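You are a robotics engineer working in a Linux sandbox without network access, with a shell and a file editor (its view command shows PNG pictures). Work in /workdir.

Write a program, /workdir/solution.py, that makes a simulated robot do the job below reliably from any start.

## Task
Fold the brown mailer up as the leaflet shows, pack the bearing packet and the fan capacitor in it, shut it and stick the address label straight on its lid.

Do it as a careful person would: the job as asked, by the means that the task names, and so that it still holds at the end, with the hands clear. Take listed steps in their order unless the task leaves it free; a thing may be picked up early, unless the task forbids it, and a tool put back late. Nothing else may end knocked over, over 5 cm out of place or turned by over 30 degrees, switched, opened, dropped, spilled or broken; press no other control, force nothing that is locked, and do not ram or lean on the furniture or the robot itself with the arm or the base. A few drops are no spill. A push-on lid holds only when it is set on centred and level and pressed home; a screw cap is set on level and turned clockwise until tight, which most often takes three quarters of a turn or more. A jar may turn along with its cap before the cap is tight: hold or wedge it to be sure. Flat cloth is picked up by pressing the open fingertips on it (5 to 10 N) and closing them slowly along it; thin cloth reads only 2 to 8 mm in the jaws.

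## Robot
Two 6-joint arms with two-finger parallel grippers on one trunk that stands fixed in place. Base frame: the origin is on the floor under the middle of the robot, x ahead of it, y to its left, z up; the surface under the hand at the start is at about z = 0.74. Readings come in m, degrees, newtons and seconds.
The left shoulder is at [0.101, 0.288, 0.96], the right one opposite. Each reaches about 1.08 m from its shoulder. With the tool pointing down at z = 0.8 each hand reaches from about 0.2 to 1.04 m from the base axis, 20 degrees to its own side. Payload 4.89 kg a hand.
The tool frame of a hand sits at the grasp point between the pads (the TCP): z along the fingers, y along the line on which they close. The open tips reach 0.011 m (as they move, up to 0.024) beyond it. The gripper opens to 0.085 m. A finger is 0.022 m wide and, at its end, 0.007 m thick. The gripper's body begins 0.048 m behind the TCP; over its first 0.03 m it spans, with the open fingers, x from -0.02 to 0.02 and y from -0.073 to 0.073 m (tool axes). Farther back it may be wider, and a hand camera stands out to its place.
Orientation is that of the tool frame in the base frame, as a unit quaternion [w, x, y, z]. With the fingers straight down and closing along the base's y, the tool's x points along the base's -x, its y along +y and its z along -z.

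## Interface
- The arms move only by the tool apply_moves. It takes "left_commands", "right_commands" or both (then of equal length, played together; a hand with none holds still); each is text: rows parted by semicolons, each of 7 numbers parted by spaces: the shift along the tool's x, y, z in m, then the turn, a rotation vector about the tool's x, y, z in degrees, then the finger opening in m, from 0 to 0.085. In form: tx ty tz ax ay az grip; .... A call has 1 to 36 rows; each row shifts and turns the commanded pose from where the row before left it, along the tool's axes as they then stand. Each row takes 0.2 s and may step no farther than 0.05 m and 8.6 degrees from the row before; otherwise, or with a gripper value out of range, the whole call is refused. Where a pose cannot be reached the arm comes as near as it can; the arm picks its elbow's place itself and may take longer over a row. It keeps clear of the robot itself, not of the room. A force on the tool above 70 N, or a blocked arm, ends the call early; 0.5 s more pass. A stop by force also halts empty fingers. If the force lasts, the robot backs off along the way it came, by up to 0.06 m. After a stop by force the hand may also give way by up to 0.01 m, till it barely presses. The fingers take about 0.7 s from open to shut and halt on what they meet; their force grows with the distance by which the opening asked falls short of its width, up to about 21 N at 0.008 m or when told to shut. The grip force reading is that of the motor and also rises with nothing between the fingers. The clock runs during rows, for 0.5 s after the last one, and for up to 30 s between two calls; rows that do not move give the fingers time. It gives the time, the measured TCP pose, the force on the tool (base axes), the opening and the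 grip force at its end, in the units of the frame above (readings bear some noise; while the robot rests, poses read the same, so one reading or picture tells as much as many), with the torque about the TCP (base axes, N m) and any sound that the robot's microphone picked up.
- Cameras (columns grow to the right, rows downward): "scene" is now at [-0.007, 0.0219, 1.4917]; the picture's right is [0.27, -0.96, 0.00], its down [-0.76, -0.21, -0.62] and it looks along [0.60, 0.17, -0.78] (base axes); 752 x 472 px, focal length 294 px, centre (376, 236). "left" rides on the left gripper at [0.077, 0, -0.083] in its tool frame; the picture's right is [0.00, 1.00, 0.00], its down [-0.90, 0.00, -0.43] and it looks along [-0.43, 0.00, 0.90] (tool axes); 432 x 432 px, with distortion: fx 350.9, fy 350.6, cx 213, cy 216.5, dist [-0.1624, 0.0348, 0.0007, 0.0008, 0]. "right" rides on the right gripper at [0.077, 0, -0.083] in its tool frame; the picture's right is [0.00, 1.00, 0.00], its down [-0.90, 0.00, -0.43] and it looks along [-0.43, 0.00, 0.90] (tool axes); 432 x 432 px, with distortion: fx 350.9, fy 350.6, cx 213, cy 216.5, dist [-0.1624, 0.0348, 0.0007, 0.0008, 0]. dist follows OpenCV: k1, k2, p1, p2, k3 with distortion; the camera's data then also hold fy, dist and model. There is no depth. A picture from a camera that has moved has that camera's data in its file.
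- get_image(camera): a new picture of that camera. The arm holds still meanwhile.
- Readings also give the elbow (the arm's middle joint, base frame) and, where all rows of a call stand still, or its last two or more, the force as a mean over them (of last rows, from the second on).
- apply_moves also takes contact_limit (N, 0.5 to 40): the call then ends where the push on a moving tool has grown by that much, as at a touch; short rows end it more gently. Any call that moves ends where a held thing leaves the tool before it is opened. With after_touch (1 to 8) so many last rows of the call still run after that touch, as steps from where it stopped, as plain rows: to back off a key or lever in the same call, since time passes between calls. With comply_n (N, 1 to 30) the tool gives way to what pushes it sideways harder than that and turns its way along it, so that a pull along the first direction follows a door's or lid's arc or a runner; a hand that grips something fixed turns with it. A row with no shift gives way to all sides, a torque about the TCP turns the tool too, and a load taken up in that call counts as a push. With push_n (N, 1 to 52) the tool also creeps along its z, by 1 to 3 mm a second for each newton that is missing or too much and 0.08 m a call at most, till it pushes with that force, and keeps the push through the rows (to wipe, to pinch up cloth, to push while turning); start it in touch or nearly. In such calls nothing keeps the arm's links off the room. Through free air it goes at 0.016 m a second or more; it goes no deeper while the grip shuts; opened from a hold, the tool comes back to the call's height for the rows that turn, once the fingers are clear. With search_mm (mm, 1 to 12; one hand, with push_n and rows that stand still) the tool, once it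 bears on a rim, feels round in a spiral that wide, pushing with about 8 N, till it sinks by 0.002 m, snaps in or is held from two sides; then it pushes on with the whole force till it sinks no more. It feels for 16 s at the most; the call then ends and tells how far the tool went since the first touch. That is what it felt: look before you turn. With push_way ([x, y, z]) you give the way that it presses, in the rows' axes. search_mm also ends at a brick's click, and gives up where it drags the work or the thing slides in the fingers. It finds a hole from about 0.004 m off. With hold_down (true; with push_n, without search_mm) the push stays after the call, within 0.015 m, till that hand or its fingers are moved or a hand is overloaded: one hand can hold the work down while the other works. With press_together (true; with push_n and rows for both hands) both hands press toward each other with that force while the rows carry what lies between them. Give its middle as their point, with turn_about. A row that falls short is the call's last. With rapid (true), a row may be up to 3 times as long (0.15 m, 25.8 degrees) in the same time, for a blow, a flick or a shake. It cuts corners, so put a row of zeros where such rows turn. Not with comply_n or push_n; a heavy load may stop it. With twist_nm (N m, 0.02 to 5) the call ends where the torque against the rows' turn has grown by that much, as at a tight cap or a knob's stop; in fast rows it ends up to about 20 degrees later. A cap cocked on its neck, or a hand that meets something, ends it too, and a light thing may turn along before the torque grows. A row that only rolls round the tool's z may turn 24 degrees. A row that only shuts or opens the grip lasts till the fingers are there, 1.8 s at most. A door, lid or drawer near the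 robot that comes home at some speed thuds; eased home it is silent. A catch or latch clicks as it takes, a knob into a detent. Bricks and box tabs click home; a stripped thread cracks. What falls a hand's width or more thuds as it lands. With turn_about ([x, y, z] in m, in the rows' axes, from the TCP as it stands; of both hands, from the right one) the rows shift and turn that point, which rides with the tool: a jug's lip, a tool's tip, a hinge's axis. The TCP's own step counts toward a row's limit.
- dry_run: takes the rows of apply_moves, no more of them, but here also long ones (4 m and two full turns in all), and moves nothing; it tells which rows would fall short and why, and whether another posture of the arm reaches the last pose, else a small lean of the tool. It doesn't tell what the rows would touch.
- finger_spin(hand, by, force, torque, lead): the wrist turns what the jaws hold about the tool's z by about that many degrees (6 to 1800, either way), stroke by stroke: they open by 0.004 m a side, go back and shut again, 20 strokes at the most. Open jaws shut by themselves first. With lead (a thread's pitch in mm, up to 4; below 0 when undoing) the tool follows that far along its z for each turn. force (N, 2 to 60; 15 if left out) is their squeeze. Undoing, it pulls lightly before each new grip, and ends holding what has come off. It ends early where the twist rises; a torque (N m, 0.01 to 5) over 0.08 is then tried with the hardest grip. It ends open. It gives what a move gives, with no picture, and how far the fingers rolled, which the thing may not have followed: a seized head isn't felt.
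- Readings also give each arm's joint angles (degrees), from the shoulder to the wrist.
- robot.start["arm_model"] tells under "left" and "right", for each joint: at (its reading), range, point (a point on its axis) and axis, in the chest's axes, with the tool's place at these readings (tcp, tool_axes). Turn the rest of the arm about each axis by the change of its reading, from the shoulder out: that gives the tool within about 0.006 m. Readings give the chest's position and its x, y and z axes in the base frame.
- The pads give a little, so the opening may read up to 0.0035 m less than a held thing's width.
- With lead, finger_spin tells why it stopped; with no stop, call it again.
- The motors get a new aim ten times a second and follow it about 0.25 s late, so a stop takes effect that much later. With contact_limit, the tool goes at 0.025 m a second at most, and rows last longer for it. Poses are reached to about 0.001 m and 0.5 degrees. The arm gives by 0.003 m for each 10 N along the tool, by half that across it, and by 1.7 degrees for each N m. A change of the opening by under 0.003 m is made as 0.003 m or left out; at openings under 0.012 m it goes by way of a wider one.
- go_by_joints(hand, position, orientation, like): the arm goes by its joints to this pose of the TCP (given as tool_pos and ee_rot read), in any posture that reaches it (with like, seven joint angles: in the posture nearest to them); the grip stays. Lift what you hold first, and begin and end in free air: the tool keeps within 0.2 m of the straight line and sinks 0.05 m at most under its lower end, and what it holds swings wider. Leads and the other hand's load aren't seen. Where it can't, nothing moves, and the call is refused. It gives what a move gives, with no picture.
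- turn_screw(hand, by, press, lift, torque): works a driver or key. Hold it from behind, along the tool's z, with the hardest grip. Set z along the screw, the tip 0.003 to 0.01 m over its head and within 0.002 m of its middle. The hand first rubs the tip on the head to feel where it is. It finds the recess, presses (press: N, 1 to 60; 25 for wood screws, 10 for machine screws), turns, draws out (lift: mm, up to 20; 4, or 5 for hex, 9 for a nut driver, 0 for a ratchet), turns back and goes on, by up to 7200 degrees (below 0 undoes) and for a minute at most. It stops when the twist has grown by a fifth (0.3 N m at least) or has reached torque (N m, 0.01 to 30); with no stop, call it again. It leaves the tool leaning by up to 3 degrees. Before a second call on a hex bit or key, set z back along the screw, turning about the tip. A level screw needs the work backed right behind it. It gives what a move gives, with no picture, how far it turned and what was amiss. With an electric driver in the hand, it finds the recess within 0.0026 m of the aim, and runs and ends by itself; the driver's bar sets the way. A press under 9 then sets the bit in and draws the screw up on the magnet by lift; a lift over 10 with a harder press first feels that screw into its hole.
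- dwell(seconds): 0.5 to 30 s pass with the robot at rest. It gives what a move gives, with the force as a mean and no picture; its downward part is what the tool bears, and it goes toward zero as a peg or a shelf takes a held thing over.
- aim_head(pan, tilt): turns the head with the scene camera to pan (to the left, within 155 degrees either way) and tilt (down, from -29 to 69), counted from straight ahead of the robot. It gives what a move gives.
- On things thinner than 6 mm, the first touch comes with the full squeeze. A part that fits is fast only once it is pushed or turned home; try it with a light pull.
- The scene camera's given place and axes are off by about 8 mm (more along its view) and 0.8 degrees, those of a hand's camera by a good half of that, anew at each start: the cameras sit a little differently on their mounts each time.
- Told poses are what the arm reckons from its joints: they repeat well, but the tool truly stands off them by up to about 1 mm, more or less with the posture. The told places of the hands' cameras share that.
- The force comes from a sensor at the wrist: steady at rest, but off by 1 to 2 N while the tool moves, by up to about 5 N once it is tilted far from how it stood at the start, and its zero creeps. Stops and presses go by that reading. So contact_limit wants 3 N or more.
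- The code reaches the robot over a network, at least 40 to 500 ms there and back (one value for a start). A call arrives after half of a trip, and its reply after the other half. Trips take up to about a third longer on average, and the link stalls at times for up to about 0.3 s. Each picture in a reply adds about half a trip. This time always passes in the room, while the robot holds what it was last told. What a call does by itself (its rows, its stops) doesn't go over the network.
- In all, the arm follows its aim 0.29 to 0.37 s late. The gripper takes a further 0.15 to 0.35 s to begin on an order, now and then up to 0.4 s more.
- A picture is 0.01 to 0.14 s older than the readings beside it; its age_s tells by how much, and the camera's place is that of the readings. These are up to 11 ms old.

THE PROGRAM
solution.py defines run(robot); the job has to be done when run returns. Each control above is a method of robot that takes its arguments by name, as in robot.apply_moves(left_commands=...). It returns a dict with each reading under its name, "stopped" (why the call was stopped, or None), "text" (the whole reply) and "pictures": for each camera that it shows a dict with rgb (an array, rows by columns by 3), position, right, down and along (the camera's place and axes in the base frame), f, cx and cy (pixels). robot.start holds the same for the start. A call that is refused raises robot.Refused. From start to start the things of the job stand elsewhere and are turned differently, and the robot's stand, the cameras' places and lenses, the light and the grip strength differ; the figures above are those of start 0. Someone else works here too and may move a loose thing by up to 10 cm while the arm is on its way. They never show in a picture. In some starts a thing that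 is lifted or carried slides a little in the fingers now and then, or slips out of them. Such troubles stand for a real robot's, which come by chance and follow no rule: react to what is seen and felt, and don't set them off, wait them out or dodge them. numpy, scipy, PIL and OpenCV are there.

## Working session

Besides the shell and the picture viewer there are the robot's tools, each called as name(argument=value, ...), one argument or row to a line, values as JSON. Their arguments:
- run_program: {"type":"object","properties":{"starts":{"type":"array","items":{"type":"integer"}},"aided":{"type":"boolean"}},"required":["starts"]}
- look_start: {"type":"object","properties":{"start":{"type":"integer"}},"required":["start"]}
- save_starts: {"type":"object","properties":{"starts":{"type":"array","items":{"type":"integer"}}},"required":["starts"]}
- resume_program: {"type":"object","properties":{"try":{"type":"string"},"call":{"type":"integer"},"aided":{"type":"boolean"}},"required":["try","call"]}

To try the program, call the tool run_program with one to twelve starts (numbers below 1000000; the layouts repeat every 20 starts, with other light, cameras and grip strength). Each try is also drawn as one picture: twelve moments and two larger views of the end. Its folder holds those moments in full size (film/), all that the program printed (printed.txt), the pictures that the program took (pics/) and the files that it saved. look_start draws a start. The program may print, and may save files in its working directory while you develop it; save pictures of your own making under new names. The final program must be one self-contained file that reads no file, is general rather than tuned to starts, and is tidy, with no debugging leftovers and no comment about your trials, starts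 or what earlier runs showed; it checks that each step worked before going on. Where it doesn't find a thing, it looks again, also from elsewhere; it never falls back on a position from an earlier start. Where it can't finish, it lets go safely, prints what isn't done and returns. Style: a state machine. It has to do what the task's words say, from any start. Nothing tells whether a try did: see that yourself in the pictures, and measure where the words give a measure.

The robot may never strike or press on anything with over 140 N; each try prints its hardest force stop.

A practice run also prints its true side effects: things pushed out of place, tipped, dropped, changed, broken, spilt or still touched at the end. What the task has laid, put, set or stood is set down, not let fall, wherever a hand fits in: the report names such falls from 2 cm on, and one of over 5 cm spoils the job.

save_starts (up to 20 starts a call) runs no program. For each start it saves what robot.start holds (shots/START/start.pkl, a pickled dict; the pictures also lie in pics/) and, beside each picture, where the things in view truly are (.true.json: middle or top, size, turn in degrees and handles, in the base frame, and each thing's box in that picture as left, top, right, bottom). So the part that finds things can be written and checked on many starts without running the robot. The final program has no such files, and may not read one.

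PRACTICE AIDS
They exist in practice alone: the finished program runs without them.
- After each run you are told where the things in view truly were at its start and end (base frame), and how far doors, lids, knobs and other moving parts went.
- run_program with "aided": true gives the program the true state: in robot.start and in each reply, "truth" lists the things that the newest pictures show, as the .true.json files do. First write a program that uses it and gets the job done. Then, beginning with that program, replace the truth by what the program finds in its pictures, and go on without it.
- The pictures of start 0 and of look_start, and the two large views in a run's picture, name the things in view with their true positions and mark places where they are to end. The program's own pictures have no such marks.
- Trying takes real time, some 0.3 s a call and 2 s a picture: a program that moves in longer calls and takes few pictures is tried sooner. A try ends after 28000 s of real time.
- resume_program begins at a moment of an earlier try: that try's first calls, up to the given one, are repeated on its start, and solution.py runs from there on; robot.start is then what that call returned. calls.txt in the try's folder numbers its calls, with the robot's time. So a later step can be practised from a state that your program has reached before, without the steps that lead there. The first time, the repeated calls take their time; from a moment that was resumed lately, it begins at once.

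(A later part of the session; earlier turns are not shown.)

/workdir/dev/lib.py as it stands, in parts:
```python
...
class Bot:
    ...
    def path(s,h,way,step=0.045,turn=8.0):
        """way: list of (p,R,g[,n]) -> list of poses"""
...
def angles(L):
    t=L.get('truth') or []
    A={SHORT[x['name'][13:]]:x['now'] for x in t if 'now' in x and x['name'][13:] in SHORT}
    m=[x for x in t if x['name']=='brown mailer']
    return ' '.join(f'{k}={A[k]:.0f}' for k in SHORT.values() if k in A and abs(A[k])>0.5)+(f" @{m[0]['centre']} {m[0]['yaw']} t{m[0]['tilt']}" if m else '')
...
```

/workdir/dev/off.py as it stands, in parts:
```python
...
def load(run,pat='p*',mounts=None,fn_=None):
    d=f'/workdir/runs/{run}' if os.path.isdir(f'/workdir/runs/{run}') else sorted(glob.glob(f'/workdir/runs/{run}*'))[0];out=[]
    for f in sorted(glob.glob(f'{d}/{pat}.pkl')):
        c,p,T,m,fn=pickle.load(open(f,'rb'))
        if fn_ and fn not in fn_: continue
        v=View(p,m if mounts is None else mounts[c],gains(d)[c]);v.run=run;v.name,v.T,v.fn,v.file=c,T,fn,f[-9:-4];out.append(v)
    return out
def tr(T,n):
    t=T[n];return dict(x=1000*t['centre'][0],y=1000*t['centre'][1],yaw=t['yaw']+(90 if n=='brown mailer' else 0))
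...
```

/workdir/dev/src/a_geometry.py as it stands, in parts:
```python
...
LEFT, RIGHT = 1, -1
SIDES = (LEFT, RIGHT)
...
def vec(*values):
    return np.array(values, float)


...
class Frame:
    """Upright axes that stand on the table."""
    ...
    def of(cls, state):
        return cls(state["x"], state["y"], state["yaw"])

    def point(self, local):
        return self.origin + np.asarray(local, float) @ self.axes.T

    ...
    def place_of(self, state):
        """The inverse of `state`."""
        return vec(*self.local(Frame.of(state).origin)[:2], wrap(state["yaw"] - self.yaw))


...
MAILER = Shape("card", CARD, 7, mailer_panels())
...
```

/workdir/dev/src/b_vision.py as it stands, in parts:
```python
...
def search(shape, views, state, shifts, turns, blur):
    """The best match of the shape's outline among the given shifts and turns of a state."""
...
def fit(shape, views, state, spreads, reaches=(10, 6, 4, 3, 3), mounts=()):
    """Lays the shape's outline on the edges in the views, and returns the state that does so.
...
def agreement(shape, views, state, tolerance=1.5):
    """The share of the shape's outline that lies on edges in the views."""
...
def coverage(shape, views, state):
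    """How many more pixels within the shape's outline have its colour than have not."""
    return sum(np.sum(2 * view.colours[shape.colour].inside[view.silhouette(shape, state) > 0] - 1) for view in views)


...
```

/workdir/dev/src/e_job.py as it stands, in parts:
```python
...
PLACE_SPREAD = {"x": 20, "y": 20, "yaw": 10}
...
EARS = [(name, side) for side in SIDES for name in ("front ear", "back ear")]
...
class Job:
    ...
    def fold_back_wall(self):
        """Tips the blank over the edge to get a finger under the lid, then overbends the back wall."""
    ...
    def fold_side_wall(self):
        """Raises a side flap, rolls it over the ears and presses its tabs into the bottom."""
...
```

```bash
cd /workdir; N=3 dev/r 070; grep -n "STATE fold_side_wall" -A12 runs/070_start18/log.txt | head -16 | cut -c1-200; grep "STATE move_box" -A14 runs/070_start19/log.txt | tail -22 | cut -c1-200;  grep "STATE fold_wings" -A6 runs/070_start19/log.txt | head -8 | cut -c1-200
```

```text
== 070_start1
   SEEN stuck label -1.1,-20.8,1.0 true -3.3,-19.9,0.0
   SEEN stuck label -1.1,-19.7,0.4 true -3.3,-19.9,0.0
bring_to_edge x4, fold_ears x2, fold_side_wall x2, pack x3, END done  {} calls 421 pics 103
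== 070_start15
   SEEN stuck label 2.1,-20.3,-0.7 true 0.0,-22.0,0.0
   SEEN stuck label 2.2,-20.4,-0.4 true 0.0,-22.0,0.0
#34 [45] slide:1100 l:-83.9,150.9,-0.3 F=-1,-0,0 r:86.9,-156.9,-0.3 F=-2,-0,2 STOP stopped in row 3 (right hand): the force on the tool passed its limit  | mailer@626,21,2,-93,0
bring_to_edge x2, fold_ears x2, fold_side_wall x2, pack x3, END done  {} calls 375 pics 91
== 070_start16
   SEEN stuck label -7.0,-20.8,-0.1 true -9.4,-22.8,0.0
   SEEN stuck label -6.9,-20.6,-0.3 true -9.4,-22.8,0.0
bring_to_edge x3, fold_ears x2, fold_side_wall x2, pack x3, END done  {} calls 397 pics 96
== 070_start17
   SEEN stuck label -0.7,-21.9,1.0 true -1.0,-23.0,0.0
   SEEN stuck label -0.3,-21.8,0.8 true -1.0,-23.0,0.0
bring_to_edge x2, fold_ears x2, fold_side_wall x2, pack x3, END done  {} calls 383 pics 91
== 070_start18
TROUBLE fold_side_wall stopped in row 11 (right hand): the force on the tool passed its limit at 70 N (the readings are from after the stop); the commanded pose is now th
#178 [430] fold_side_wall:1269 r:-56.7,-234.5,-24.3 F=-5,6,2 w=9.7 STOP stopped in row 11 (right hand): the force on the tool passed its limit
#190 [458] fold_side_wall:1269 r:-56.5,-242.7,-21.7 F=-6,-1,8 STOP stopped in row 11 (right hand): the force on the tool passed its limit
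#202 [487] fold_side_wall:1269 r:-56.6,-242.8,-21.9 F=-2,4,1 w=6.4 STOP stopped in row 11 (right hand): the force on the tool passed its limit
bring_to_edge x2, fold_ears x2, fold_side_wall x6, END fold_side_wall  {'fold_side_wall': 5} calls 236 pics 56
== 070_start19
TROUBLE fold_wings the wings are not in the fingers
bring_to_edge x2, fold_ears x2, fold_side_wall x2, pack x3, fold_wings x6, END fold_wings  {'fold_wings': 5} calls 339 pics 90
169:STATE fold_side_wall call 149
170-#150 [358] fold_side_wall:1266 l:-51.1,250.1,140.6 F=1,-0,0 r:-14.7,-69.8,169.7 F=-1,-0,0
171-#151 [360] hold:1123 r:1.9,-30.0,17.4 F=-0,0,0
172-#152 [362] hold:1124 r:1.6,-30.1,5.1 F=-0,0,1
173-#153 [364] hold:1125 r:1.4,-30.1,4.4 F=-6,-3,29
174-#154 [367] fold_side_wall:1269 l:-56.6,224.9,-29.0 F=2,2,-0 r:1.4,-30.0,4.5 F=-6,-3,29
175-#155 [372] fold_side_wall:1270 l:-0.8,117.4,109.9 F=1,0,1 r:1.6,-30.0,4.4 F=-5,-3,29 | eLF=88 Lo=80 Lt=5 Li=4 eLB=88 mailer@478,18,1,-89,0
176-#156 [374] fold_side_wall:1271 l:-0.1,137.9,95.8 F=1,0,0 w=60.1 r:1.6,-29.9,4.5 F=-5,-3,29 | Lo=83
177-#157 [379] fold_side_wall:1272 l:-0.8,80.9,63.6 F=1,-0,3 w=60.1 r:1.7,-29.9,4.5 F=-5,-2,29 | eLF=90 Lo=90 Lt=66 Li=18 eLB=90
178-#158 [382] fold_side_wall:1273 l:-0.5,73.9,53.7 F=-0,-1,2 w=55.2 r:1.7,-29.9,4.5 F=-6,-3,30 | Lt=78 Li=21
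179-#159 [384] fold_side_wall:1276 l:-0.9,77.8,43.9 F=2,0,0 w=44.9 r:1.8,-29.9,4.5 F=-5,-3,30 STOP stopped in row 6 (left hand): the held thing left the tool; the comman | B=84 Lt=89 Li=28
180-#160 [386] fold_side_wall:1276 l:0.1,78.1,40.3 F=-0,0,3 w=44.4 r:1.8,-29.9,4.5 F=-5,-3,29 | Lt=92 Li=30
181-#161 [388] fold_side_wall:1276 l:0.8,87.1,32.8 F=2,1,-1 w=26.4 r:1.9,-29.9,4.5 F=-6,-3,30 STOP stopped in row 7 (left hand): the held thing left the tool; the comman | Lt=94 Li=57
--
195:STATE fold_side_wall call 173
196-#174 [421] fold_side_wall:1266 l:-14.7,70.4,170.6 F=1,-0,0 r:-51.2,-250.8,140.5 F=-1,2,1
#200 [451] move_box:1320 l:56.6,96.6,37.2 F=0,0,-1 w=34.6 r:56.2,-95.3,36.9 F=-0,0,0 w=34.6 | mailer@537,208,1,-90,0
#201 [453] move_box:1323 l:-4.2,96.8,117.2 F=0,-0,-1 w=34.6 r:-5.6,-95.5,116.4 F=-0,0,-0 w=34.6
STATE inspect call 201
#202 [457] view_mailer:901 l:16.0,168.9,313.3 F=1,-0,-0 w=84.8 r:16.3,-168.4,314.1 F=0,0,-1 w=85.0
#203 [457] view_mailer:902 pic scene
#204 [457] view_mailer:902 pic left
--
STATE move_box call 261
#262 [556] move_box:1311 l:-6.0,94.1,91.1 F=1,-1,-0 w=34.6 r:-4.7,-94.8,90.2 F=-0,0,1 w=33.9
#263 [556] move_box:1312 pic scene
#264 [556] move_box:1312 pic left
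#265 [556] move_box:1312 pic right
   SEEN agree=0.68 depth=84.3 y=207 yaw=-0.1 err 0.3,-0.8,-0.1 F=86/89 B=92/89 lid=-2/1 eLF=85/90 eLB=85/90 wL=11/7 Rt=86/81
#266 [560] move_box:1313 l:-3.7,95.9,35.6 F=1,0,-1 w=34.6 r:-3.7,-95.3,35.8 F=-0,0,0 w=33.9
#267 [562] move_box:1314 l:-3.7,95.4,34.9 F=1,-1,-1 w=9.6 r:-3.6,-95.3,34.5 F=0,1,0 w=9.6
#268 [568] move_box:1319 l:6.7,-20.4,35.3 F=1,-2,-1 w=9.6 r:6.9,-210.8,35.1 F=-1,2,-1 w=9.6 | mailer@547,92,2,-90,0 packet@579,114,13,2,0 capacitor@533,70,13,90,0
#269 [570] move_box:1320 l:6.7,-20.3,36.5 F=0,0,-0 w=34.6 r:6.9,-210.8,36.3 F=-0,0,0 w=34.6
#270 [571] move_box:1323 l:-3.8,94.9,116.6 F=1,-0,-1 w=34.6 r:-4.7,-96.1,115.6 F=0,0,-0 w=34.6
STATE inspect call 270
#271 [576] view_mailer:901 l:14.0,169.0,313.8 F=1,-1,0 w=85.0 r:14.5,-168.3,313.7 F=0,0,-1 w=84.8
#272 [576] view_mailer:902 pic scene
#273 [576] view_mailer:902 pic left
STATE fold_wings call 274
#275 [578] fold_wings:1473 l:55.9,116.9,214.4 F=0,-0,-0 w=30.1 r:60.6,-117.4,214.9 F=-0,0,0 w=30.4
#276 [580] fold_wings:1474 l:56.8,117.0,144.2 F=0,-0,-0 w=30.1 r:61.2,-117.0,144.2 F=-0,0,0 w=30.4
#277 [582] fold_wings:1475 l:57.5,117.0,144.0 F=-0,-2,-1 w=2.9 r:61.3,-116.8,143.7 F=-0,0,1 w=2.9 | wL=10 wR=3 mailer@549,92,2,-90,0
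#278 [587] fold_wings:1478 l:33.2,84.2,144.0 F=1,1,-0 w=2.9 r:32.4,-84.8,143.6 F=-0,-1,-0 w=2.9 | wL=94 wR=95 mailer@549,90,2,-90,0 packet@581,113,13,2,0 capacitor@534,68,13,90,0
#279 [590] fold_wings:1480 l:-20.2,86.3,84.5 F=2,4,1 w=2.9 r:-20.4,-86.4,82.3 F=-1,0,2 w=2.9 | wL=91 wR=91 packet@579,112,12,1,0 capacitor@527,69,13,90,0
#280 [597] fold_wings:1482
--
```

```bash
cd /workdir; sed -n '/^#280 /,$p' runs/070_start19/log.txt | grep -v " pic " | head -34 | cut -c1-220; echo; sed -n '/^STATE fold_side_wall call 173/,$p' runs/070_start18/log.txt | grep -v " pic " | head -12 | cut -c1-220; grep SEEN runs/070_start18/log.txt | grep depth | tail -14 | cut -c1-100
```

```text
#280 [597] fold_wings:1482
#281 [600] fold_wings:1483 l:-87.2,86.1,126.5 F=1,3,-3 w=14.1 r:-88.0,-85.7,126.1 F=-0,0,1 w=14.1 | wL=87 wR=87
#282 [602] fold_wings:1484 l:-79.6,169.1,200.6 F=1,0,-2 r:-79.9,-171.1,200.1 F=0,1,0
#283 [606] view_mailer:901 l:14.6,168.8,312.2 F=1,-0,-0 w=85.0 r:15.6,-168.2,313.6 F=0,1,-0 w=85.0 | lid=40
   SEEN agree=0.71 depth=96.2 y=88 yaw=-0.2 err 0.4,-1.5,-0.2 lid=36/40 tuck=3/-0 eLF=80/90 eLB=86/90 wL=47/87 Rt=86/82 Ri=100/98 wR=44/87
STATE fold_wings call 286
#287 [611] fold_wings:1473 l:-49.8,106.9,167.2 F=1,2,-2 w=29.4 r:-48.7,-107.7,166.7 F=-1,1,1 w=29.4 | B=91
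#288 [613] fold_wings:1474 l:-5.6,106.3,111.8 F=-1,1,-0 w=30.1 r:-3.7,-107.4,113.2 F=-2,0,2 w=29.4 | lid=42 mailer@575,92,1,-90,0 packet@602,115,12,2,0 capacitor@550,70,12,90,0
#289 [616] fold_wings:1475 l:-5.7,106.5,111.8 F=-0,3,-1 r:-3.6,-107.6,112.9 F=-1,0,1 | mailer@576,97,1,-93,0 packet@604,118,12,-2,0 capacitor@548,77,12,87,0
TROUBLE fold_wings the wings are not in the fingers
#290 [618] loosen:850 l:-5.5,106.4,111.6 F=1,2,-2 w=14.1 r:-4.5,-108.0,112.6 F=-1,0,1 w=14.1
#291 [619] loosen:851 l:-5.6,106.5,141.8 F=1,1,-3 w=14.1 r:-4.3,-107.9,143.0 F=-1,0,0 w=14.1
#292 [623] stand_aside:891 l:-71.5,429.8,292.2 F=0,-0,-1 w=85.0 r:-68.1,-608.0,290.8 F=-1,0,0 w=85.0
STATE inspect call 292
#293 [627] view_mailer:901 l:16.0,169.9,313.5 F=1,-0,0 w=85.0 r:14.8,-168.7,313.5 F=0,1,-1 w=85.0 | lid=35
   SEEN agree=0.81 depth=122.3 y=96 yaw=-3.2 err -0.6,-0.7,-0.2 tuck=-4/-0 eLF=79/90 wL=47/86 Rt=86/82 wR=44/86
STATE fold_wings call 296
#297 [632] fold_wings:1473 l:-44.1,106.2,172.7 F=1,1,-2 w=30.1 r:-43.4,-107.4,173.9 F=-1,0,1 w=30.4
#298 [634] fold_wings:1474 l:-2.5,105.9,115.5 F=-0,1,-1 w=30.1 r:-1.1,-106.9,117.1 F=-2,-0,4 w=30.4 | lid=46 mailer@602,97,1,-93,0 packet@628,118,12,-1,0 capacitor@572,76,12,87,0
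#299 [636] fold_wings:1475 l:-1.9,106.2,115.3 F=0,2,-1 r:-0.9,-107.1,116.5 F=-1,0,1 | lid=44 mailer@603,103,1,-97,0 packet@631,123,12,-6,0 capacitor@571,85,12,83,0
TROUBLE fold_wings the wings are not in the fingers
#300 [638] loosen:850 l:-1.8,106.2,115.1 F=1,1,-2 w=14.1 r:-0.8,-107.1,116.3 F=-1,0,1 w=14.1
#301 [639] loosen:851 l:-2.5,105.8,145.3 F=1,1,-2 w=14.1 r:-0.7,-107.4,146.2 F=-0,1,0 w=14.1
#302 [643] stand_aside:891 l:-119.5,417.3,290.5 F=0,0,-0 w=85.0 r:-61.7,-620.0,292.2 F=-0,0,-0 w=84.8
STATE inspect call 302
#303 [647] view_mailer:901 l:16.8,170.4,314.4 F=1,-1,0 w=85.0 r:15.0,-169.6,314.2 F=0,0,-0 w=84.8 | lid=36
   SEEN agree=0.81 depth=149.8 y=104 yaw=-7.1 err -0.0,0.7,-0.1 tuck=-4/-0 eLF=79/90 wL=48/86 Ro=87/90 Rt=87/82 Ri=100/97 eRF=87/90 wR=44/86
STATE fold_wings call 306
#307 [651] fold_wings:1473 l:-43.8,105.3,173.6 F=1,2,-2 w=30.1 r:-42.0,-106.7,174.4 F=-0,-0,2 w=30.1
#308 [653] fold_wings:1474 l:-2.3,105.6,116.6 F=-1,1,0 w=30.4 r:-2.6,-107.5,116.4 F=-3,2,2 w=30.1 | lid=47 mailer@629,101,1,-97,0 packet@656,121,12,-6,0 capacitor@594,83,12,83,0
#309 [656] fold_wings:1475 l:-1.7,106.1,115.3 F=0,2,-2 r:-1.7,-108.0,116.0 F=-1,0,1 | lid=44 mailer@630,108,1,-102,0 packet@658,126,12,-10,0 capacitor@593,92,12,79,0
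TROUBLE fold_wings the wings are not in the fingers
#310 [658] loosen:850 l:-1.6,106.1,115.1 F=1,1,-2 w=14.1 r:-1.6,-108.0,115.8 F=-1,0,1 w=14.1
#311 [659] loosen:851 l:-2.5,105.9,145.7 F=1,2,-2 w=14.1 r:-2.3,-108.0,146.6 F=-1,0,1 w=14.1

STATE fold_side_wall call 173
#174 [421] fold_side_wall:1266 l:-14.7,70.4,170.6 F=1,-0,0 r:-51.2,-250.8,140.5 F=-1,2,1
#175 [423] hold:1123 l:6.4,40.0,17.0 F=1,-1,0
#176 [425] hold:1124 l:6.4,40.0,5.3 F=-0,-0,2
#177 [427] hold:1125 l:6.6,39.9,4.4 F=-5,2,30
#178 [430] fold_side_wall:1269 r:-56.7,-234.5,-24.3 F=-5,6,2 w=9.7 STOP stopped in row 11 (right hand): the force on the tool passed its limit
TROUBLE fold_side_wall stopped in row 11 (right hand): the force on the tool passed its limit at 70 N (the readings are from after the stop); the commanded pose is now the measured one
#179 [433] loosen:850 l:6.7,40.3,5.1 F=1,-0,4 w=14.1 r:-56.8,-236.1,-23.3 F=-6,6,6 w=23.1
#180 [434] loosen:851 l:6.8,40.3,33.6 F=0,-1,-0 w=14.1 r:-55.7,-236.9,5.2 F=-2,2,0 w=24.0 | mailer@479,20,9,-89,4
#181 [439] stand_aside:891 l:5.5,502.6,290.4 F=-1,-1,-0 w=85.0 r:-4.9,-537.8,289.3 F=-0,1,-0 w=85.0 | mailer@479,20,1,-89,0
STATE inspect call 181
#182 [444] view_mailer:901 l:15.2,168.9,314.7 F=0,0,-1 w=85.0 r:14.9,-169.0,312.8 F=-1,0,1 w=85.0
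   SEEN agree=0.62 depth=159.0 y=72 yaw=-32.7 err 0.3,0.1,0.3 
   SEEN agree=0.93 depth=117.0 y=20 yaw=-3.2 err 1.4,-0.6,-0.2 
   SEEN agree=0.68 depth=116.9 y=21 yaw=-3.4 err 1.3,-0.3,-0.4 
   SEEN agree=0.87 depth=23.5 y=19 yaw=0.5 err 0.9,-0.9,0.5 
   SEEN agree=0.80 depth=20.4 y=17 yaw=0.3 err 0.8,-1.0,0.3 
   SEEN agree=0.73 depth=22.2 y=17 yaw=0.8 err 1.6,-1.2,-0.2 
   SEEN agree=0.77 depth=22.8 y=17 yaw=0.8 err 1.2,-0.6,-0.2 
   SEEN agree=0.81 depth=23.2 y=17 yaw=0.8 err 1.6,-0.9,-0.2 
   SEEN agree=0.80 depth=24.4 y=17 yaw=0.6 err 1.8,-0.7,-0.4 eLF=83/90 eLB=85/90
   SEEN agree=0.80 depth=25.0 y=18 yaw=0.8 err 1.4,-1.8,-0.2 eLF=83/90 eLB=83/90 eRB=87/84
   SEEN agree=0.79 depth=25.0 y=19 yaw=0.9 err 1.4,-0.9,-0.1 eLF=83/90 eLB=84/90 eRB=87/84
   SEEN agree=0.79 depth=25.7 y=18 yaw=1.0 err 2.1,-1.7,-0.0 eLF=83/90 eLB=83/90 eRB=88/84
   SEEN agree=0.78 depth=25.7 y=19 yaw=0.9 err 2.1,-0.8,-0.1 eLF=83/90 eLB=84/90 eRB=88/84
   SEEN agree=0.79 depth=25.7 y=19 yaw=0.9 err 2.1,-0.7,-0.1 eLF=83/90 eLB=84/90 eRB=88/84
```

View /workdir/runs/070_start19/film.png

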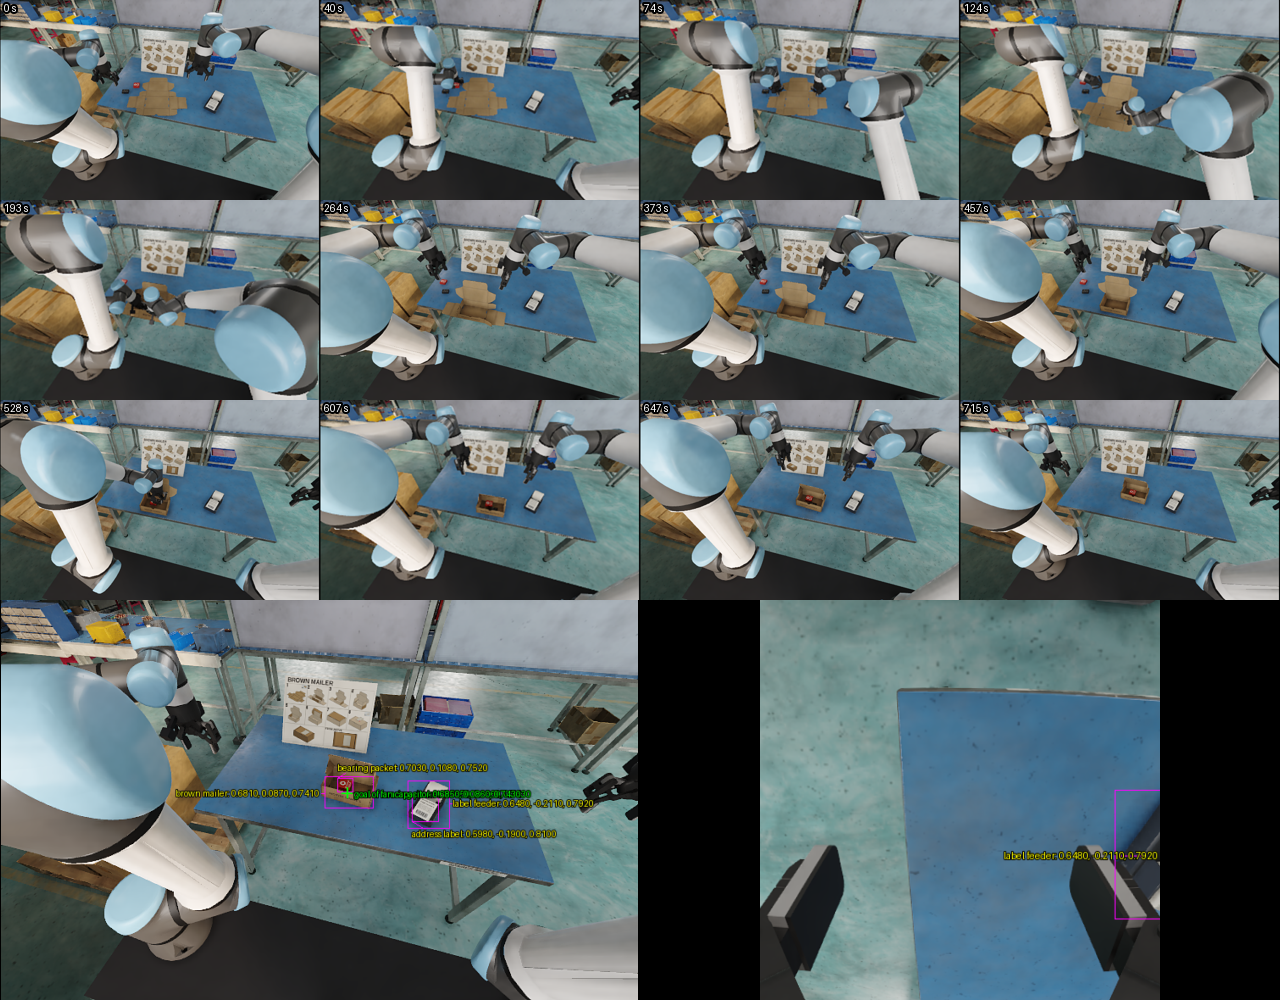

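```bash
cd /workdir; cat dev/off.py; cat dev/tva; nproc
```

```text
import glob,pickle,sys,time
import os
if os.path.exists("/workdir/dev/v.png"): os.remove("/workdir/dev/v.png")
exec(''.join(open(f).read() for f in sorted(glob.glob('/workdir/dev/src/*.py'))))
np.set_printoptions(precision=1,suppress=True,linewidth=170)
_GN={}
def gains(d):
    if d not in _GN:
        fs=sorted(glob.glob(f'{d}/p*.pkl'));L=[pickle.load(open(f,'rb')) for f in fs[:9]];G={c:np.ones(3) for c in CAMERAS}
        if L[0][4]=='survey':
            S=[l for l in L if l[4]=='survey'];T={}
            for l in S: T.update(l[2])
            if 'brown mailer' in T: st=tr(T,'brown mailer')
            else: st=calib([View(l[1],np.zeros(7),np.ones(3)) for l in S],{})
            G={c:colour_gain([View(l[1],np.zeros(7),np.ones(3)) for l in S if l[0]==c],st) for c in CAMERAS}
        _GN[d]=G
    return _GN[d]
def load(run,pat='p*',mounts=None,fn_=None):
    d=f'/workdir/runs/{run}' if os.path.isdir(f'/workdir/runs/{run}') else sorted(glob.glob(f'/workdir/runs/{run}*'))[0];out=[]
    for f in sorted(glob.glob(f'{d}/{pat}.pkl')):
        c,p,T,m,fn=pickle.load(open(f,'rb'))
        if fn_ and fn not in fn_: continue
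        v=View(p,m if mounts is None else mounts[c],gains(d)[c]);v.run=run;v.name,v.T,v.fn,v.file=c,T,fn,f[-9:-4];out.append(v)
    return out
def tr(T,n):
    t=T[n];return dict(x=1000*t['centre'][0],y=1000*t['centre'][1],yaw=t['yaw']+(90 if n=='brown mailer' else 0))
def calib(views,mounts):
    st=search(MAILER,views[:1],{"x":650,"y":0,"yaw":0},grid(300,450,25),np.arange(0,360,10),18)
    st=search(MAILER,views[:1],st,grid(24,24,6),np.arange(-9,10,3),7)
    return fit(MAILER,views,st,PLACE_SPREAD,(30,20,12,8,5,4,3,3),[(m,SCENE_CAMERA_ERROR if c=='scene' else HAND_CAMERA_ERROR) for c,m in mounts.items()])
def fresh(): return {c:np.zeros(7) for c in('scene','left','right')}
def ortho(v,fr,ur,vr,z,res):
    U,V=np.meshgrid(np.arange(ur[1],ur[0],-res),np.arange(vr[1],vr[0],-res),indexing='ij')
    m=v.project(fr.point(np.stack([U,V,0*U+z],-1))).astype(np.float32)
    return cv2.remap(v.rgb,m[...,0],m[...,1],cv2.INTER_CUBIC).clip(0,255).astype(np.uint8)[:,:,::-1].copy()
def draw(v,shape,st,sc=2,reach=3):
    im=cv2.resize(v.rgb.clip(0,255).astype(np.uint8)[:,:,::-1],None,fx=sc,fy=sc,interpolation=cv2.INTER_CUBIC)
    o=v.outline(shape,st);e=v.edges(shape.colour,o.pixels,o.normals,reach)
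    for p,x in zip(o.pixels,e): cv2.circle(im,tuple(int(k) for k in (p+.5)*sc),1,(0,0,255) if np.isnan(x) else (0,255,0) if abs(x)<1.5 else (0,255,255),-1)
    return im if v.name=='scene' else im[::-1,::-1].copy()
def show(ims,cols):
    H=max(i.shape[0] for i in ims);W=max(i.shape[1] for i in ims);out=np.zeros(((len(ims)+cols-1)//cols*H,cols*W,3),np.uint8)
    for k,i in enumerate(ims): out[k//cols*H:k//cols*H+i.shape[0],k%cols*W:k%cols*W+i.shape[1]]=i
    cv2.imwrite('/workdir/dev/v.png',out)
_SH={'front wall':'front','back wall':'back','lid':'lid','tuck flap':'tuck'}
for _s,_n in((1,'left'),(-1,'right')): _SH.update({_n+' outer wall':('outer',_s),_n+' wall top':('top',_s),_n+' inner wall':('inner',_s),_n+' front ear':('front ear',_s),_n+' back ear':('back ear',_s),_n+' lid wing':('wing',_s)})
def truestate(T):
    return {**tr(T,'brown mailer'),**{_SH[k[13:]]:t['now'] for k,t in T.items() if k[13:] in _SH and 'now' in t}}
#!/bin/bash
# tva "whats" runs...
cd /workdir; W=$1; shift; for w in $W; do python3 dev/tv.py $w "$@" > /tmp/$w.txt 2>&1 & done; wait; for w in $W; do echo "--- $w"; cut -c1-${C:-150} /tmp/$w.txt | sed 's/_start/_/'; done
2
```

```bash
cd /workdir; cat > dev/cf.py <<'E'
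"""offline: scores of check_fold's hypotheses, after the fold and (as a failed fold) before it"""
exec(open('/workdir/dev/off.py').read())
def angles_of(name,m,locked):
    if name=='fold_back_wall': return {"back": 88, ("wing", LEFT): 8, **{("back ear", side): -16 for side in SIDES}}
    if name=='fold_front_wall': return {"front": 88, **{("front ear", side): -18 for side in SIDES}}
    if name=='fold_ears':
        s=min(EARS,key=lambda e:m.get(e,0)>65)[1];return {("front ear", s): 83, ("back ear", s): 83}
    if name=='fold_side_wall':
        s=RIGHT if LEFT in locked else LEFT;return {("outer", s): 90, ("top", s): 83, ("inner", s): 97}
    if name=='fold_wings': return {"lid": 37, ("wing", LEFT): 87, ("wing", RIGHT): 87}
    if name=='shut_lid': return {"lid": 180-m['back'], "tuck": 90}
def scores(m,angles,views):
    spreads = {**PLACE_SPREAD, **dict.fromkeys(angles, 10)}
    states = [fit(MAILER, views, {**m, **{h: m.get(h,0) + share * (a - m.get(h,0)) for h, a in angles.items()}}, spreads, (14, 10, 6, 4, 3)) for share in (1, 0.75, 0.5, 0)]
    c=vec(*(coverage(MAILER, views, st) for st in states));a=vec(*(agreement(MAILER,views,st) for st in states))
    return ' '.join('%5.1f'%x for x in 100*(c[1:]/c[0]-1))+' a'+' '.join('%3.0f'%x for x in 100*(a[1:]-a[0]))
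if __name__=='__main__':
 for d in [d for p in sys.argv[2:] for d in sorted(glob.glob(f'/workdir/runs/{p}*'))]:
    run=os.path.basename(d);vs=load(run,fn_=('view_mailer',));seen=set()
    for f in sorted(glob.glob(d+'/state_*.pk')):
        n=int(f.split('state_')[1][:4]);name=f.split('state_')[1][5:-3]
        if not re.search(sys.argv[1],name): continue
        J=pickle.load(open(f,'rb'))[0];A=angles_of(name,J['mailer'],J['locked'])
        if not A or str(A) in seen: continue
        seen.add(str(A));after=[v for v in vs if int(v.file[1:])>n][:3];before=[v for v in vs if int(v.file[1:])<=n][-3:]
        print(run[:3],run[9:].ljust(2),name[5:].ljust(10),scores(J['mailer'],A,after),'| undone',scores(J['mailer'],A,before),flush=True)
E
(python3 dev/cf.py 'wings|shut' 069 > /tmp/a.txt &  python3 dev/cf.py 'wings|shut' 070 > /tmp/b.txt; wait); cat /tmp/a.txt /tmp/b.txt | sort -k3,3
```

```text
069 8  lid          0.0 -13.9 -19.8 a  0  -8  -7 | undone  -1.9  28.7  35.8 a -3   3  14
070 1  lid          0.0 -21.2 -25.3 a  0  -7  -7 | undone  -1.8  28.7  40.5 a  0  12  15
069 8  wings       -0.1  -0.0 -36.0 a -2  -7 -26 | undone  -0.5 111.3 141.8 a -1  24  41
070 1  wings        0.2   0.4 -41.4 a -1  -2 -33 | undone -22.7 332.0 406.4 a  5  20  38
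069 10 lid          0.0 -16.8 -19.3 a  1  -3  -3 | undone  -5.1  27.0  38.5 a -0  14  20
069 11 lid         -0.3 -15.6 -25.8 a  1  -3  -5 | undone  -3.3  32.0  38.1 a -0   6   9
069 12 lid         -0.1 -27.0 -33.9 a  1  -9  -6 | undone  -3.3  23.4  34.5 a -1  14  17
069 13 lid         -0.0 -10.8 -21.5 a  1  -5  -8 | undone  -2.5  31.2  38.3 a -3   7  19
069 14 lid         -0.0 -11.4 -25.5 a  0  -3  -6 | undone  -2.9  35.0  38.0 a -1  11  11
070 15 lid          0.0 -14.4 -22.0 a  0  -5  -6 | undone  -3.2  29.0  36.6 a -1   6  17
070 16 lid          0.0 -12.2 -16.8 a -1  -4  -8 | undone  -3.1  18.7  39.7 a -3   1  18
070 17 lid         -0.2 -27.9 -35.7 a  3  -9  -7 | undone  -3.4  24.2  36.0 a -1  13  15
069 10 wings       -0.2  -0.8 -42.8 a -2  -9 -22 | undone  33.1 192.6 238.1 a  5  22  40
069 11 wings       -0.1  -2.5 -46.0 a  0  -7 -16 | undone  -0.6 149.5 185.7 a -0  24  38
069 12 wings       -0.2  -0.4 -45.9 a -0  -7 -25 | undone  56.4 259.7 310.4 a  2  13  30
069 13 wings       -0.1  -0.7 -46.1 a -1  -5 -15 | undone  15.9  89.5 128.8 a  2   8  30
069 14 wings       -0.4   0.2 -39.9 a -3 -10 -30 | undone  -0.9  60.7 238.7 a -0   4  34
070 15 wings       -0.2  -0.6 -39.3 a -1  -6 -34 | undone  -8.5 137.0 169.2 a  3  20  38
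070 16 wings        0.2   0.1 -45.2 a -7 -13 -22 | undone  19.5 191.0 239.3 a  4  19  35
070 17 wings       -0.1  -0.3 -37.3 a -1  -5 -33 | undone -25.1 309.6 372.7 a  6  20  35
070 19 wings       -0.2   2.1 -39.3 a -1  -3 -17 | undone  -1.0  77.5 175.7 a  2   6  32
```

```bash
cd /workdir; (python3 dev/cf.py 'wall|ears' 069_start1[0-2] > /tmp/a.txt &  python3 dev/cf.py 'wall|ears' 070_start1[579] > /tmp/b.txt; wait); cat /tmp/a.txt /tmp/b.txt | sort -k3,3
```

```text
069 10 back_wall  -15.3 -60.2 -54.0 a-39 -37 -34 | undone   3.5  26.6  59.6 a  0   4  44
069 11 back_wall   -0.0 -63.3 -52.3 a  0 -37 -33 | undone   5.5  27.7  59.9 a -1   2  41
069 12 back_wall    0.0 -60.9 -46.3 a -0 -37 -35 | undone   2.5  25.3  56.2 a -1   0  41
070 15 back_wall   -0.0 -61.3 -50.6 a -1 -37 -34 | undone   3.1  24.9  56.6 a -1   3  42
070 17 back_wall    0.0 -64.8 -48.3 a -2 -35 -32 | undone  18.5  26.1  58.7 a -1   0  39
070 19 back_wall  -49.9 -66.3 -54.1 a-34 -34 -33 | undone   5.1  26.7  60.3 a -2   1  40
069 10 ears        -0.0  -0.1  -2.0 a -1  -2  -6 | undone   0.0   0.1   1.7 a  0  -0   3
069 10 ears        -0.1  -0.2  -2.5 a -2  -3  -8 | undone   0.0  -0.0   2.5 a  0  -0   3
069 11 ears         0.0  -0.1  -3.0 a -2  -3 -12 | undone  -0.0  -0.1   2.5 a  1  -0   4
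069 11 ears         0.1   0.0  -2.4 a -1  -1  -9 | undone   0.0   0.1   2.1 a  1   1   4
069 12 ears        -0.0  -0.1  -2.3 a -0  -1  -7 | undone   0.0   0.1   2.1 a  0   0   2
069 12 ears        -0.1  -0.2  -2.5 a -1  -2  -7 | undone   0.0  -0.0   2.4 a  1   0   3
070 15 ears        -0.0  -0.1  -2.1 a -1  -1  -5 | undone   0.1   0.1   1.9 a  0  -0   1
070 15 ears        -0.1  -0.3  -2.7 a -0  -2 -12 | undone   0.0  -0.0   2.5 a  0  -1   5
070 17 ears        -0.0  -0.1  -2.6 a -1  -1  -8 | undone   0.1   0.1   2.0 a  0   0   2
070 17 ears        -0.1  -0.1  -2.4 a -2  -2  -6 | undone   0.0  -0.0   2.5 a  0  -0   3
070 19 ears        -0.0  -0.1  -2.3 a -0  -0  -7 | undone   0.0   0.0   1.9 a  1   0   2
070 19 ears        -0.1  -0.2  -2.9 a -2  -3 -14 | undone  -0.0  -0.1   2.4 a  1   0   4
069 10 front_wall  -4.2  -4.2  -7.6 a  2   2  -6 | undone   8.7   8.8  11.1 a 15  16  24
069 11 front_wall  -2.3  -2.4  -5.4 a  2   2  -5 | undone   9.6   9.8  11.6 a 12  14  22
069 12 front_wall  -1.5  -1.3  -5.3 a -2   3  -1 | undone   9.2   9.3  11.6 a 13  15  21
070 15 front_wall  -3.0  -3.8  -8.4 a  2   1  -5 | undone   9.8   9.9  12.2 a 15  16  26
070 17 front_wall  -3.1  -3.1  -7.5 a -1  -1  -5 | undone  12.6  12.6  14.7 a 14  14  22
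070 19 front_wall  -2.4  -2.5  -5.0 a  4   5  -4 | undone  10.2  10.3  12.0 a 11  12  23
069 10 side_wall   -1.3 -10.7 -37.6 a-11 -18 -15 | undone   0.3   8.3  33.1 a -3  -4  16
069 10 side_wall   -1.6  -6.9 -27.1 a-14 -17 -15 | undone   0.1   6.1  20.9 a -2  -5  15
069 11 side_wall    0.5 -11.1 -39.0 a -0 -15 -13 | undone   0.4   8.0  32.3 a -2  -3  15
069 11 side_wall   -1.8  -9.0 -30.8 a-17 -24 -22 | undone   0.1   6.6  21.3 a -1  -4  20
069 12 side_wall   -1.3 -10.8 -36.6 a-15 -16 -13 | undone   0.1   8.1  32.5 a -1  -4  16
069 12 side_wall   -1.7  -8.3 -29.2 a-12 -17 -14 | undone   0.1   5.2  21.6 a -0  -4  13
070 15 side_wall   -1.8  -8.7 -27.8 a-14 -18 -13 | undone   0.0   5.6  21.8 a -2  -6  14
070 15 side_wall   -2.5 -11.5 -36.2 a-14 -23 -19 | undone   0.1   8.3  32.4 a -1  -5  16
070 17 side_wall    0.1 -11.8 -37.4 a -1 -16 -12 | undone   0.2   9.3  33.0 a -2  -3  14
070 17 side_wall   -2.1  -8.5 -31.9 a-15 -19 -17 | undone   0.1   5.9  21.5 a -1  -2  18
070 19 side_wall    0.0  -9.2 -29.8 a  2 -20 -18 | undone   0.2   5.0  21.0 a -3  -6  14
070 19 side_wall   -0.0 -11.2 -38.7 a -1 -18 -14 | undone   0.2   9.1  33.9 a -0  -5  16
```

```bash
cd /workdir; sed -n 1,60p dev/geo.py | cut -c1-220
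```

```text
"""offline geometry: blank model, gripper point cloud, clearance, arm IK"""
from lib2 import *
import pickle
def mirror(P): return [(u,-v) for u,v in P]
def sym(P): return list(P)+mirror(P)[::-1]
def panels():
    D={'base':(None,None,None,sym([(-61.6,98.2),(61.6,98.2)]))}
    D['F']=('base',(-61.6,0),(0,1),sym([(-122,96),(-61.6,96)]))
    D['B']=('base',(61.6,0),(0,-1),sym([(61.6,96),(124.6,96)]))
    D['lid']=('B',(124.6,0),(0,-1),sym([(124.6,87),(244.3,87)]))
    D['tuck']=('lid',(244.3,0),(0,-1),sym([(244.3,81),(282,81),(295,76),(300,63)]))
    for s,n in((1,'L'),(-1,'R')):
        m=lambda P:[(u,s*v) for u,v in P]
        D['e'+n+'F']=('F',(0,s*95),(s,0),m([(-63,95),(-63,151),(-105,151),(-118,127),(-120,95)]))
        D['e'+n+'B']=('B',(0,s*95),(s,0),m([(63,95),(63,151),(105,151),(118,127),(120,95)]))
        D['w'+n]=('lid',(0,s*87),(s,0),m([(128,87),(131,97),(140,110),(179,138),(219,138),(237,100),(237,87)]))
        D[n+'o']=('base',(0,s*98.2),(s,0),m([(-61.6,98.2),(-61.6,161.3),(61.6,161.3),(61.6,98.2)]))
        D[n+'t']=(n+'o',(0,s*161.3),(s,0),m([(-58,161.3),(-58,168),(58,168),(58,161.3)]))
        D[n+'i']=(n+'t',(0,s*168),(s,0),m([(-57.5,168),(-54,227.5),(54,227.5),(57.5,168)]))
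    return D
PAN=panels()
def poses(A,base=None):
    T={'base':base if base is not None else (np.eye(3),np.array([0,0,1.5]))}
    for n,(p,pt,ax,_) in PAN.items():
        if p is None: continue
        R,t=T[p]; r=rot([*ax,0],A.get(n,0)); o=np.array([*pt,0.])
        T[n]=(R@r,t+R@(o-r@o))
    return T
def gripper(g=0):
    """points in tool axes (mm, from the TCP)"""
    P=[];tip=reach(g);w=g*500
    def box(x,y0,y1,h0,h1,st=3.):
        X,Y,H=np.meshgrid(np.linspace(-x,x,int(2*x/st)+2),np.linspace(y0,y1,int(abs(y1-y0)/st)+2),np.linspace(h0,h1,int(abs(h1-h0)/st)+2))
        P.append(np.stack([X.ravel(),Y.ravel(),-H.ravel()],1))
    for s in(1,-1):
        box(11,s*w,s*(w+6.5),-tip,-tip+37)
        box(11,s*(w+6.5),s*(w+13),-tip+7,-tip+40)
        f=g/0.085
        a=np.array([30+44*f,20+15*f]);b=np.array([62+12*f,64+20*f]);c=np.array([w+13,-tip+37])
        for p,q,x in((c,a,11),(a,b,14),(b,np.array([40,100]),19)):
            for t in np.linspace(0,1,14):
                y,h=p+(q-p)*t; P.append(np.array([[xx,s*y,-h] for xx in(-x,0,x)]))
    box(19,-20,20,48,100,6)
    for h in np.arange(100,245,8):
        a=np.linspace(0,2*np.pi,24,endpoint=False);r=37.5 if h<150 else 45
        P.append(np.stack([r*np.cos(a),r*np.sin(a),-h+0*a],1))
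    X,Y,H=np.meshgrid(np.linspace(38,97,10),np.linspace(-21,21,6),np.linspace(81,115,6));P.append(np.stack([X.ravel(),Y.ravel(),-H.ravel()],1))
    X,Y,H=np.meshgrid(np.linspace(-54,-30,5),np.linspace(-12,12,4),np.linspace(82,122,6));P.append(np.stack([X.ravel(),Y.ravel(),-H.ravel()],1))
    return np.vstack(P)
_G={}
def pdist(Q,poly):
    poly=np.array(poly,float);a=poly;b=np.roll(poly,-1,0);d=b-a
    r=Q[:,None,:2]-a;t=np.clip((r*d).sum(-1)/(d*d).sum(-1),0,1)
    e=np.linalg.norm(r-t[...,None]*d,axis=-1).min(1)
    cr=((a[:,1]>Q[:,None,1])!=(b[:,1]>Q[:,None,1]))&(Q[:,None,0]<a[:,0]+(Q[:,None,1]-a[:,1])*d[:,0]/np.where(d[:,1]==0,1e-9,d[:,1]))
    e=np.where(cr.sum(1)%2==1,0,e)
    return np.hypot(e,Q[:,2])-1.5
def cloud(tip,R,g=0,off=(0,0,0)):
    if g not in _G:_G[g]=gripper(g)
    p=np.array(tip,float)-R@(np.array([0,0,reach(g)])+off)
```

```bash
cd /workdir; python3 - <<'E'
import glob,pickle,re
exec(open('dev/off.py').read())
for d in sorted(glob.glob('runs/069*')+glob.glob('runs/070*')+glob.glob('runs/057*')+glob.glob('runs/054*')):
    fs=sorted(glob.glob(d+'/state_*fold_side_wall.pk'));f0=sorted(glob.glob(d+'/state_*fold_back_wall.pk'))
    if not fs: continue
    o=''
    for f in f0[:1]+fs[:2]:
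        J,_,_,_,T=pickle.load(open(f,'rb'));t=Frame.of(J['table']);m=tr(T,'brown mailer');e=round(J['table']['x']/50)*50
        o+=' | seen %.1f %.1f true %.0f %.0f'%(*t.place_of(J['mailer'])[[0,2]],m['x']-e,m['yaw'])
    print(d[5:],'edge %.1f yaw %.1f'%(t.point((0,t.place_of(m)[1],0))[0],t.yaw),o)
E
```

```text
054_start0 edge 402.3 yaw -0.1  | seen 22.9 -0.3 true 26 0 | seen 23.8 0.2 true 26 0 | seen 24.8 -0.0 true 27 0
054_start2 edge 353.3 yaw -0.2  | seen 22.6 0.2 true 27 0 | seen 21.8 0.2 true 25 0 | seen 22.3 0.2 true 25 0
054_start7 edge 552.7 yaw 0.1  | seen 21.9 -0.3 true 25 0 | seen 22.5 0.2 true 25 0 | seen 23.7 0.0 true 26 0
057_start0 edge 402.4 yaw -0.1  | seen 22.6 0.0 true 26 0 | seen 22.6 0.4 true 25 0 | seen 23.3 0.3 true 26 0
057_start5 edge 503.5 yaw 0.2  | seen 23.2 0.3 true 28 0 | seen 22.9 0.6 true 26 0 | seen 24.2 0.3 true 27 0
057_start8 edge 503.4 yaw -0.1  | seen 23.2 -0.2 true 27 0 | seen 23.0 0.1 true 26 0 | seen 23.8 -0.0 true 27 0
069_start10 edge 552.4 yaw -0.1  | seen 21.5 -0.1 true 25 0 | seen 21.9 0.0 true 25 0 | seen 23.4 -0.3 true 26 0
069_start11 edge 453.5 yaw 0.0  | seen 22.6 0.0 true 26 0 | seen 22.3 0.3 true 25 0 | seen 23.3 0.2 true 26 0
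069_start12 edge 403.3 yaw -0.1  | seen 22.3 0.3 true 26 0 | seen 20.8 0.1 true 24 0 | seen 22.2 -0.2 true 25 0
069_start13 edge 503.5 yaw 0.0  | seen 23.4 -0.0 true 27 0 | seen 23.3 0.3 true 26 0 | seen 24.6 0.0 true 27 0
069_start14 edge 453.4 yaw -0.2  | seen 22.4 -0.4 true 26 0 | seen 21.6 0.0 true 24 0 | seen 22.3 -0.2 true 25 0
069_start8 edge 503.5 yaw -0.0  | seen 22.9 0.1 true 27 0 | seen 22.7 0.3 true 26 0 | seen 24.0 0.1 true 27 0
070_start1 edge 452.0 yaw -0.1  | seen 21.5 -0.5 true 26 0 | seen 20.2 -0.4 true 23 0 | seen 20.8 -0.4 true 24 0
070_start15 edge 503.3 yaw -0.2  | seen 23.3 -0.3 true 27 0 | seen 23.2 -0.0 true 26 0 | seen 24.6 -0.4 true 27 0
070_start16 edge 552.9 yaw -0.1  | seen 22.2 0.2 true 26 0 | seen 21.3 0.5 true 24 0 | seen 22.5 0.3 true 25 0
070_start17 edge 404.3 yaw -0.1  | seen 23.2 -0.1 true 27 0 | seen 21.9 0.6 true 25 0 | seen 22.7 0.3 true 25 0
070_start18 edge 455.4 yaw 0.1  | seen 23.5 0.4 true 28 0 | seen 23.2 0.7 true 27 1 | seen 24.4 0.5 true 28 1
070_start19 edge 453.0 yaw 0.1  | seen 22.1 0.1 true 26 0 | seen 21.3 0.1 true 24 0 | seen 22.5 -0.2 true 25 0
```

```bash
cd /workdir; sed -n '/^STATE peel_label/,/^STATE press_label/p' runs/070_start16/log.txt | grep -v " pic " | cut -c1-170
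```

```text
STATE peel_label call 334
#335 [692] look_for_label:963 r:54.2,-503.5,273.4 F=-1,-1,0 w=85.0
   SEEN find_label address label 764.3,-415.6,23.0 err -1.7,0.4,0.0
#337 [692] can_follow:579 dry every row is in reach
#338 [698] peel_label:1574 r:33.4,-538.2,131.1 F=-0,-1,2 w=33.9
#340 [701] peel_label:1577 r:90.7,-515.2,74.5 F=-1,-0,2 w=33.9
#341 [705] peel_label:1578 r:90.7,-515.5,77.3 F=-1,-1,8 | label@767,-416,78,-67,0
#342 [710] peel_label:1581 r:61.3,-527.6,159.3 F=-0,-1,1 | label@732,-430,141,-68,37
STATE lay_label call 342
#343 [714] look_at_held_label:1588 l:14.6,-15.6,274.2 F=0,0,1 w=85.0 r:-13.4,-20.1,129.9 F=-0,-0,1 | label@652,67,112,-90,37
   SEEN agree=0.87 depth=86.6 y=88 yaw=0.7 err -2.4,-0.9,-0.3 eLF=84/90 eLB=85/90 wL=86/89
   SEEN held label (np.float64(1.1318108121084327), array([6.87631811, 1.39090709, 0.        ]))
#345 [719] lay_label:1620 r:-31.9,-22.1,74.6 F=-0,-1,1 | label@639,66,74,-90,2
#346 [721] lay_label:1621 l:25.5,-21.6,79.3 F=-0,1,1
#347 [724] lay_label:1622 l:25.7,-21.2,68.5 F=0,0,2 STOP stopped in row 14 (left hand): the force on the tool changed by as muc | label@638,66,73,-89,6
#348 [729] lay_label:1625 r:-94.6,-22.3,100.0 F=-1,-0,1 w=8.1 | label@633,66,64,-89,2
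#349 [730] lay_label:1626 l:25.2,-20.8,98.2 F=0,1,2
#350 [736] stand_aside:891 r:-167.2,-605.7,290.4 F=-1,-1,1 w=85.0
STATE press_label call 350
```

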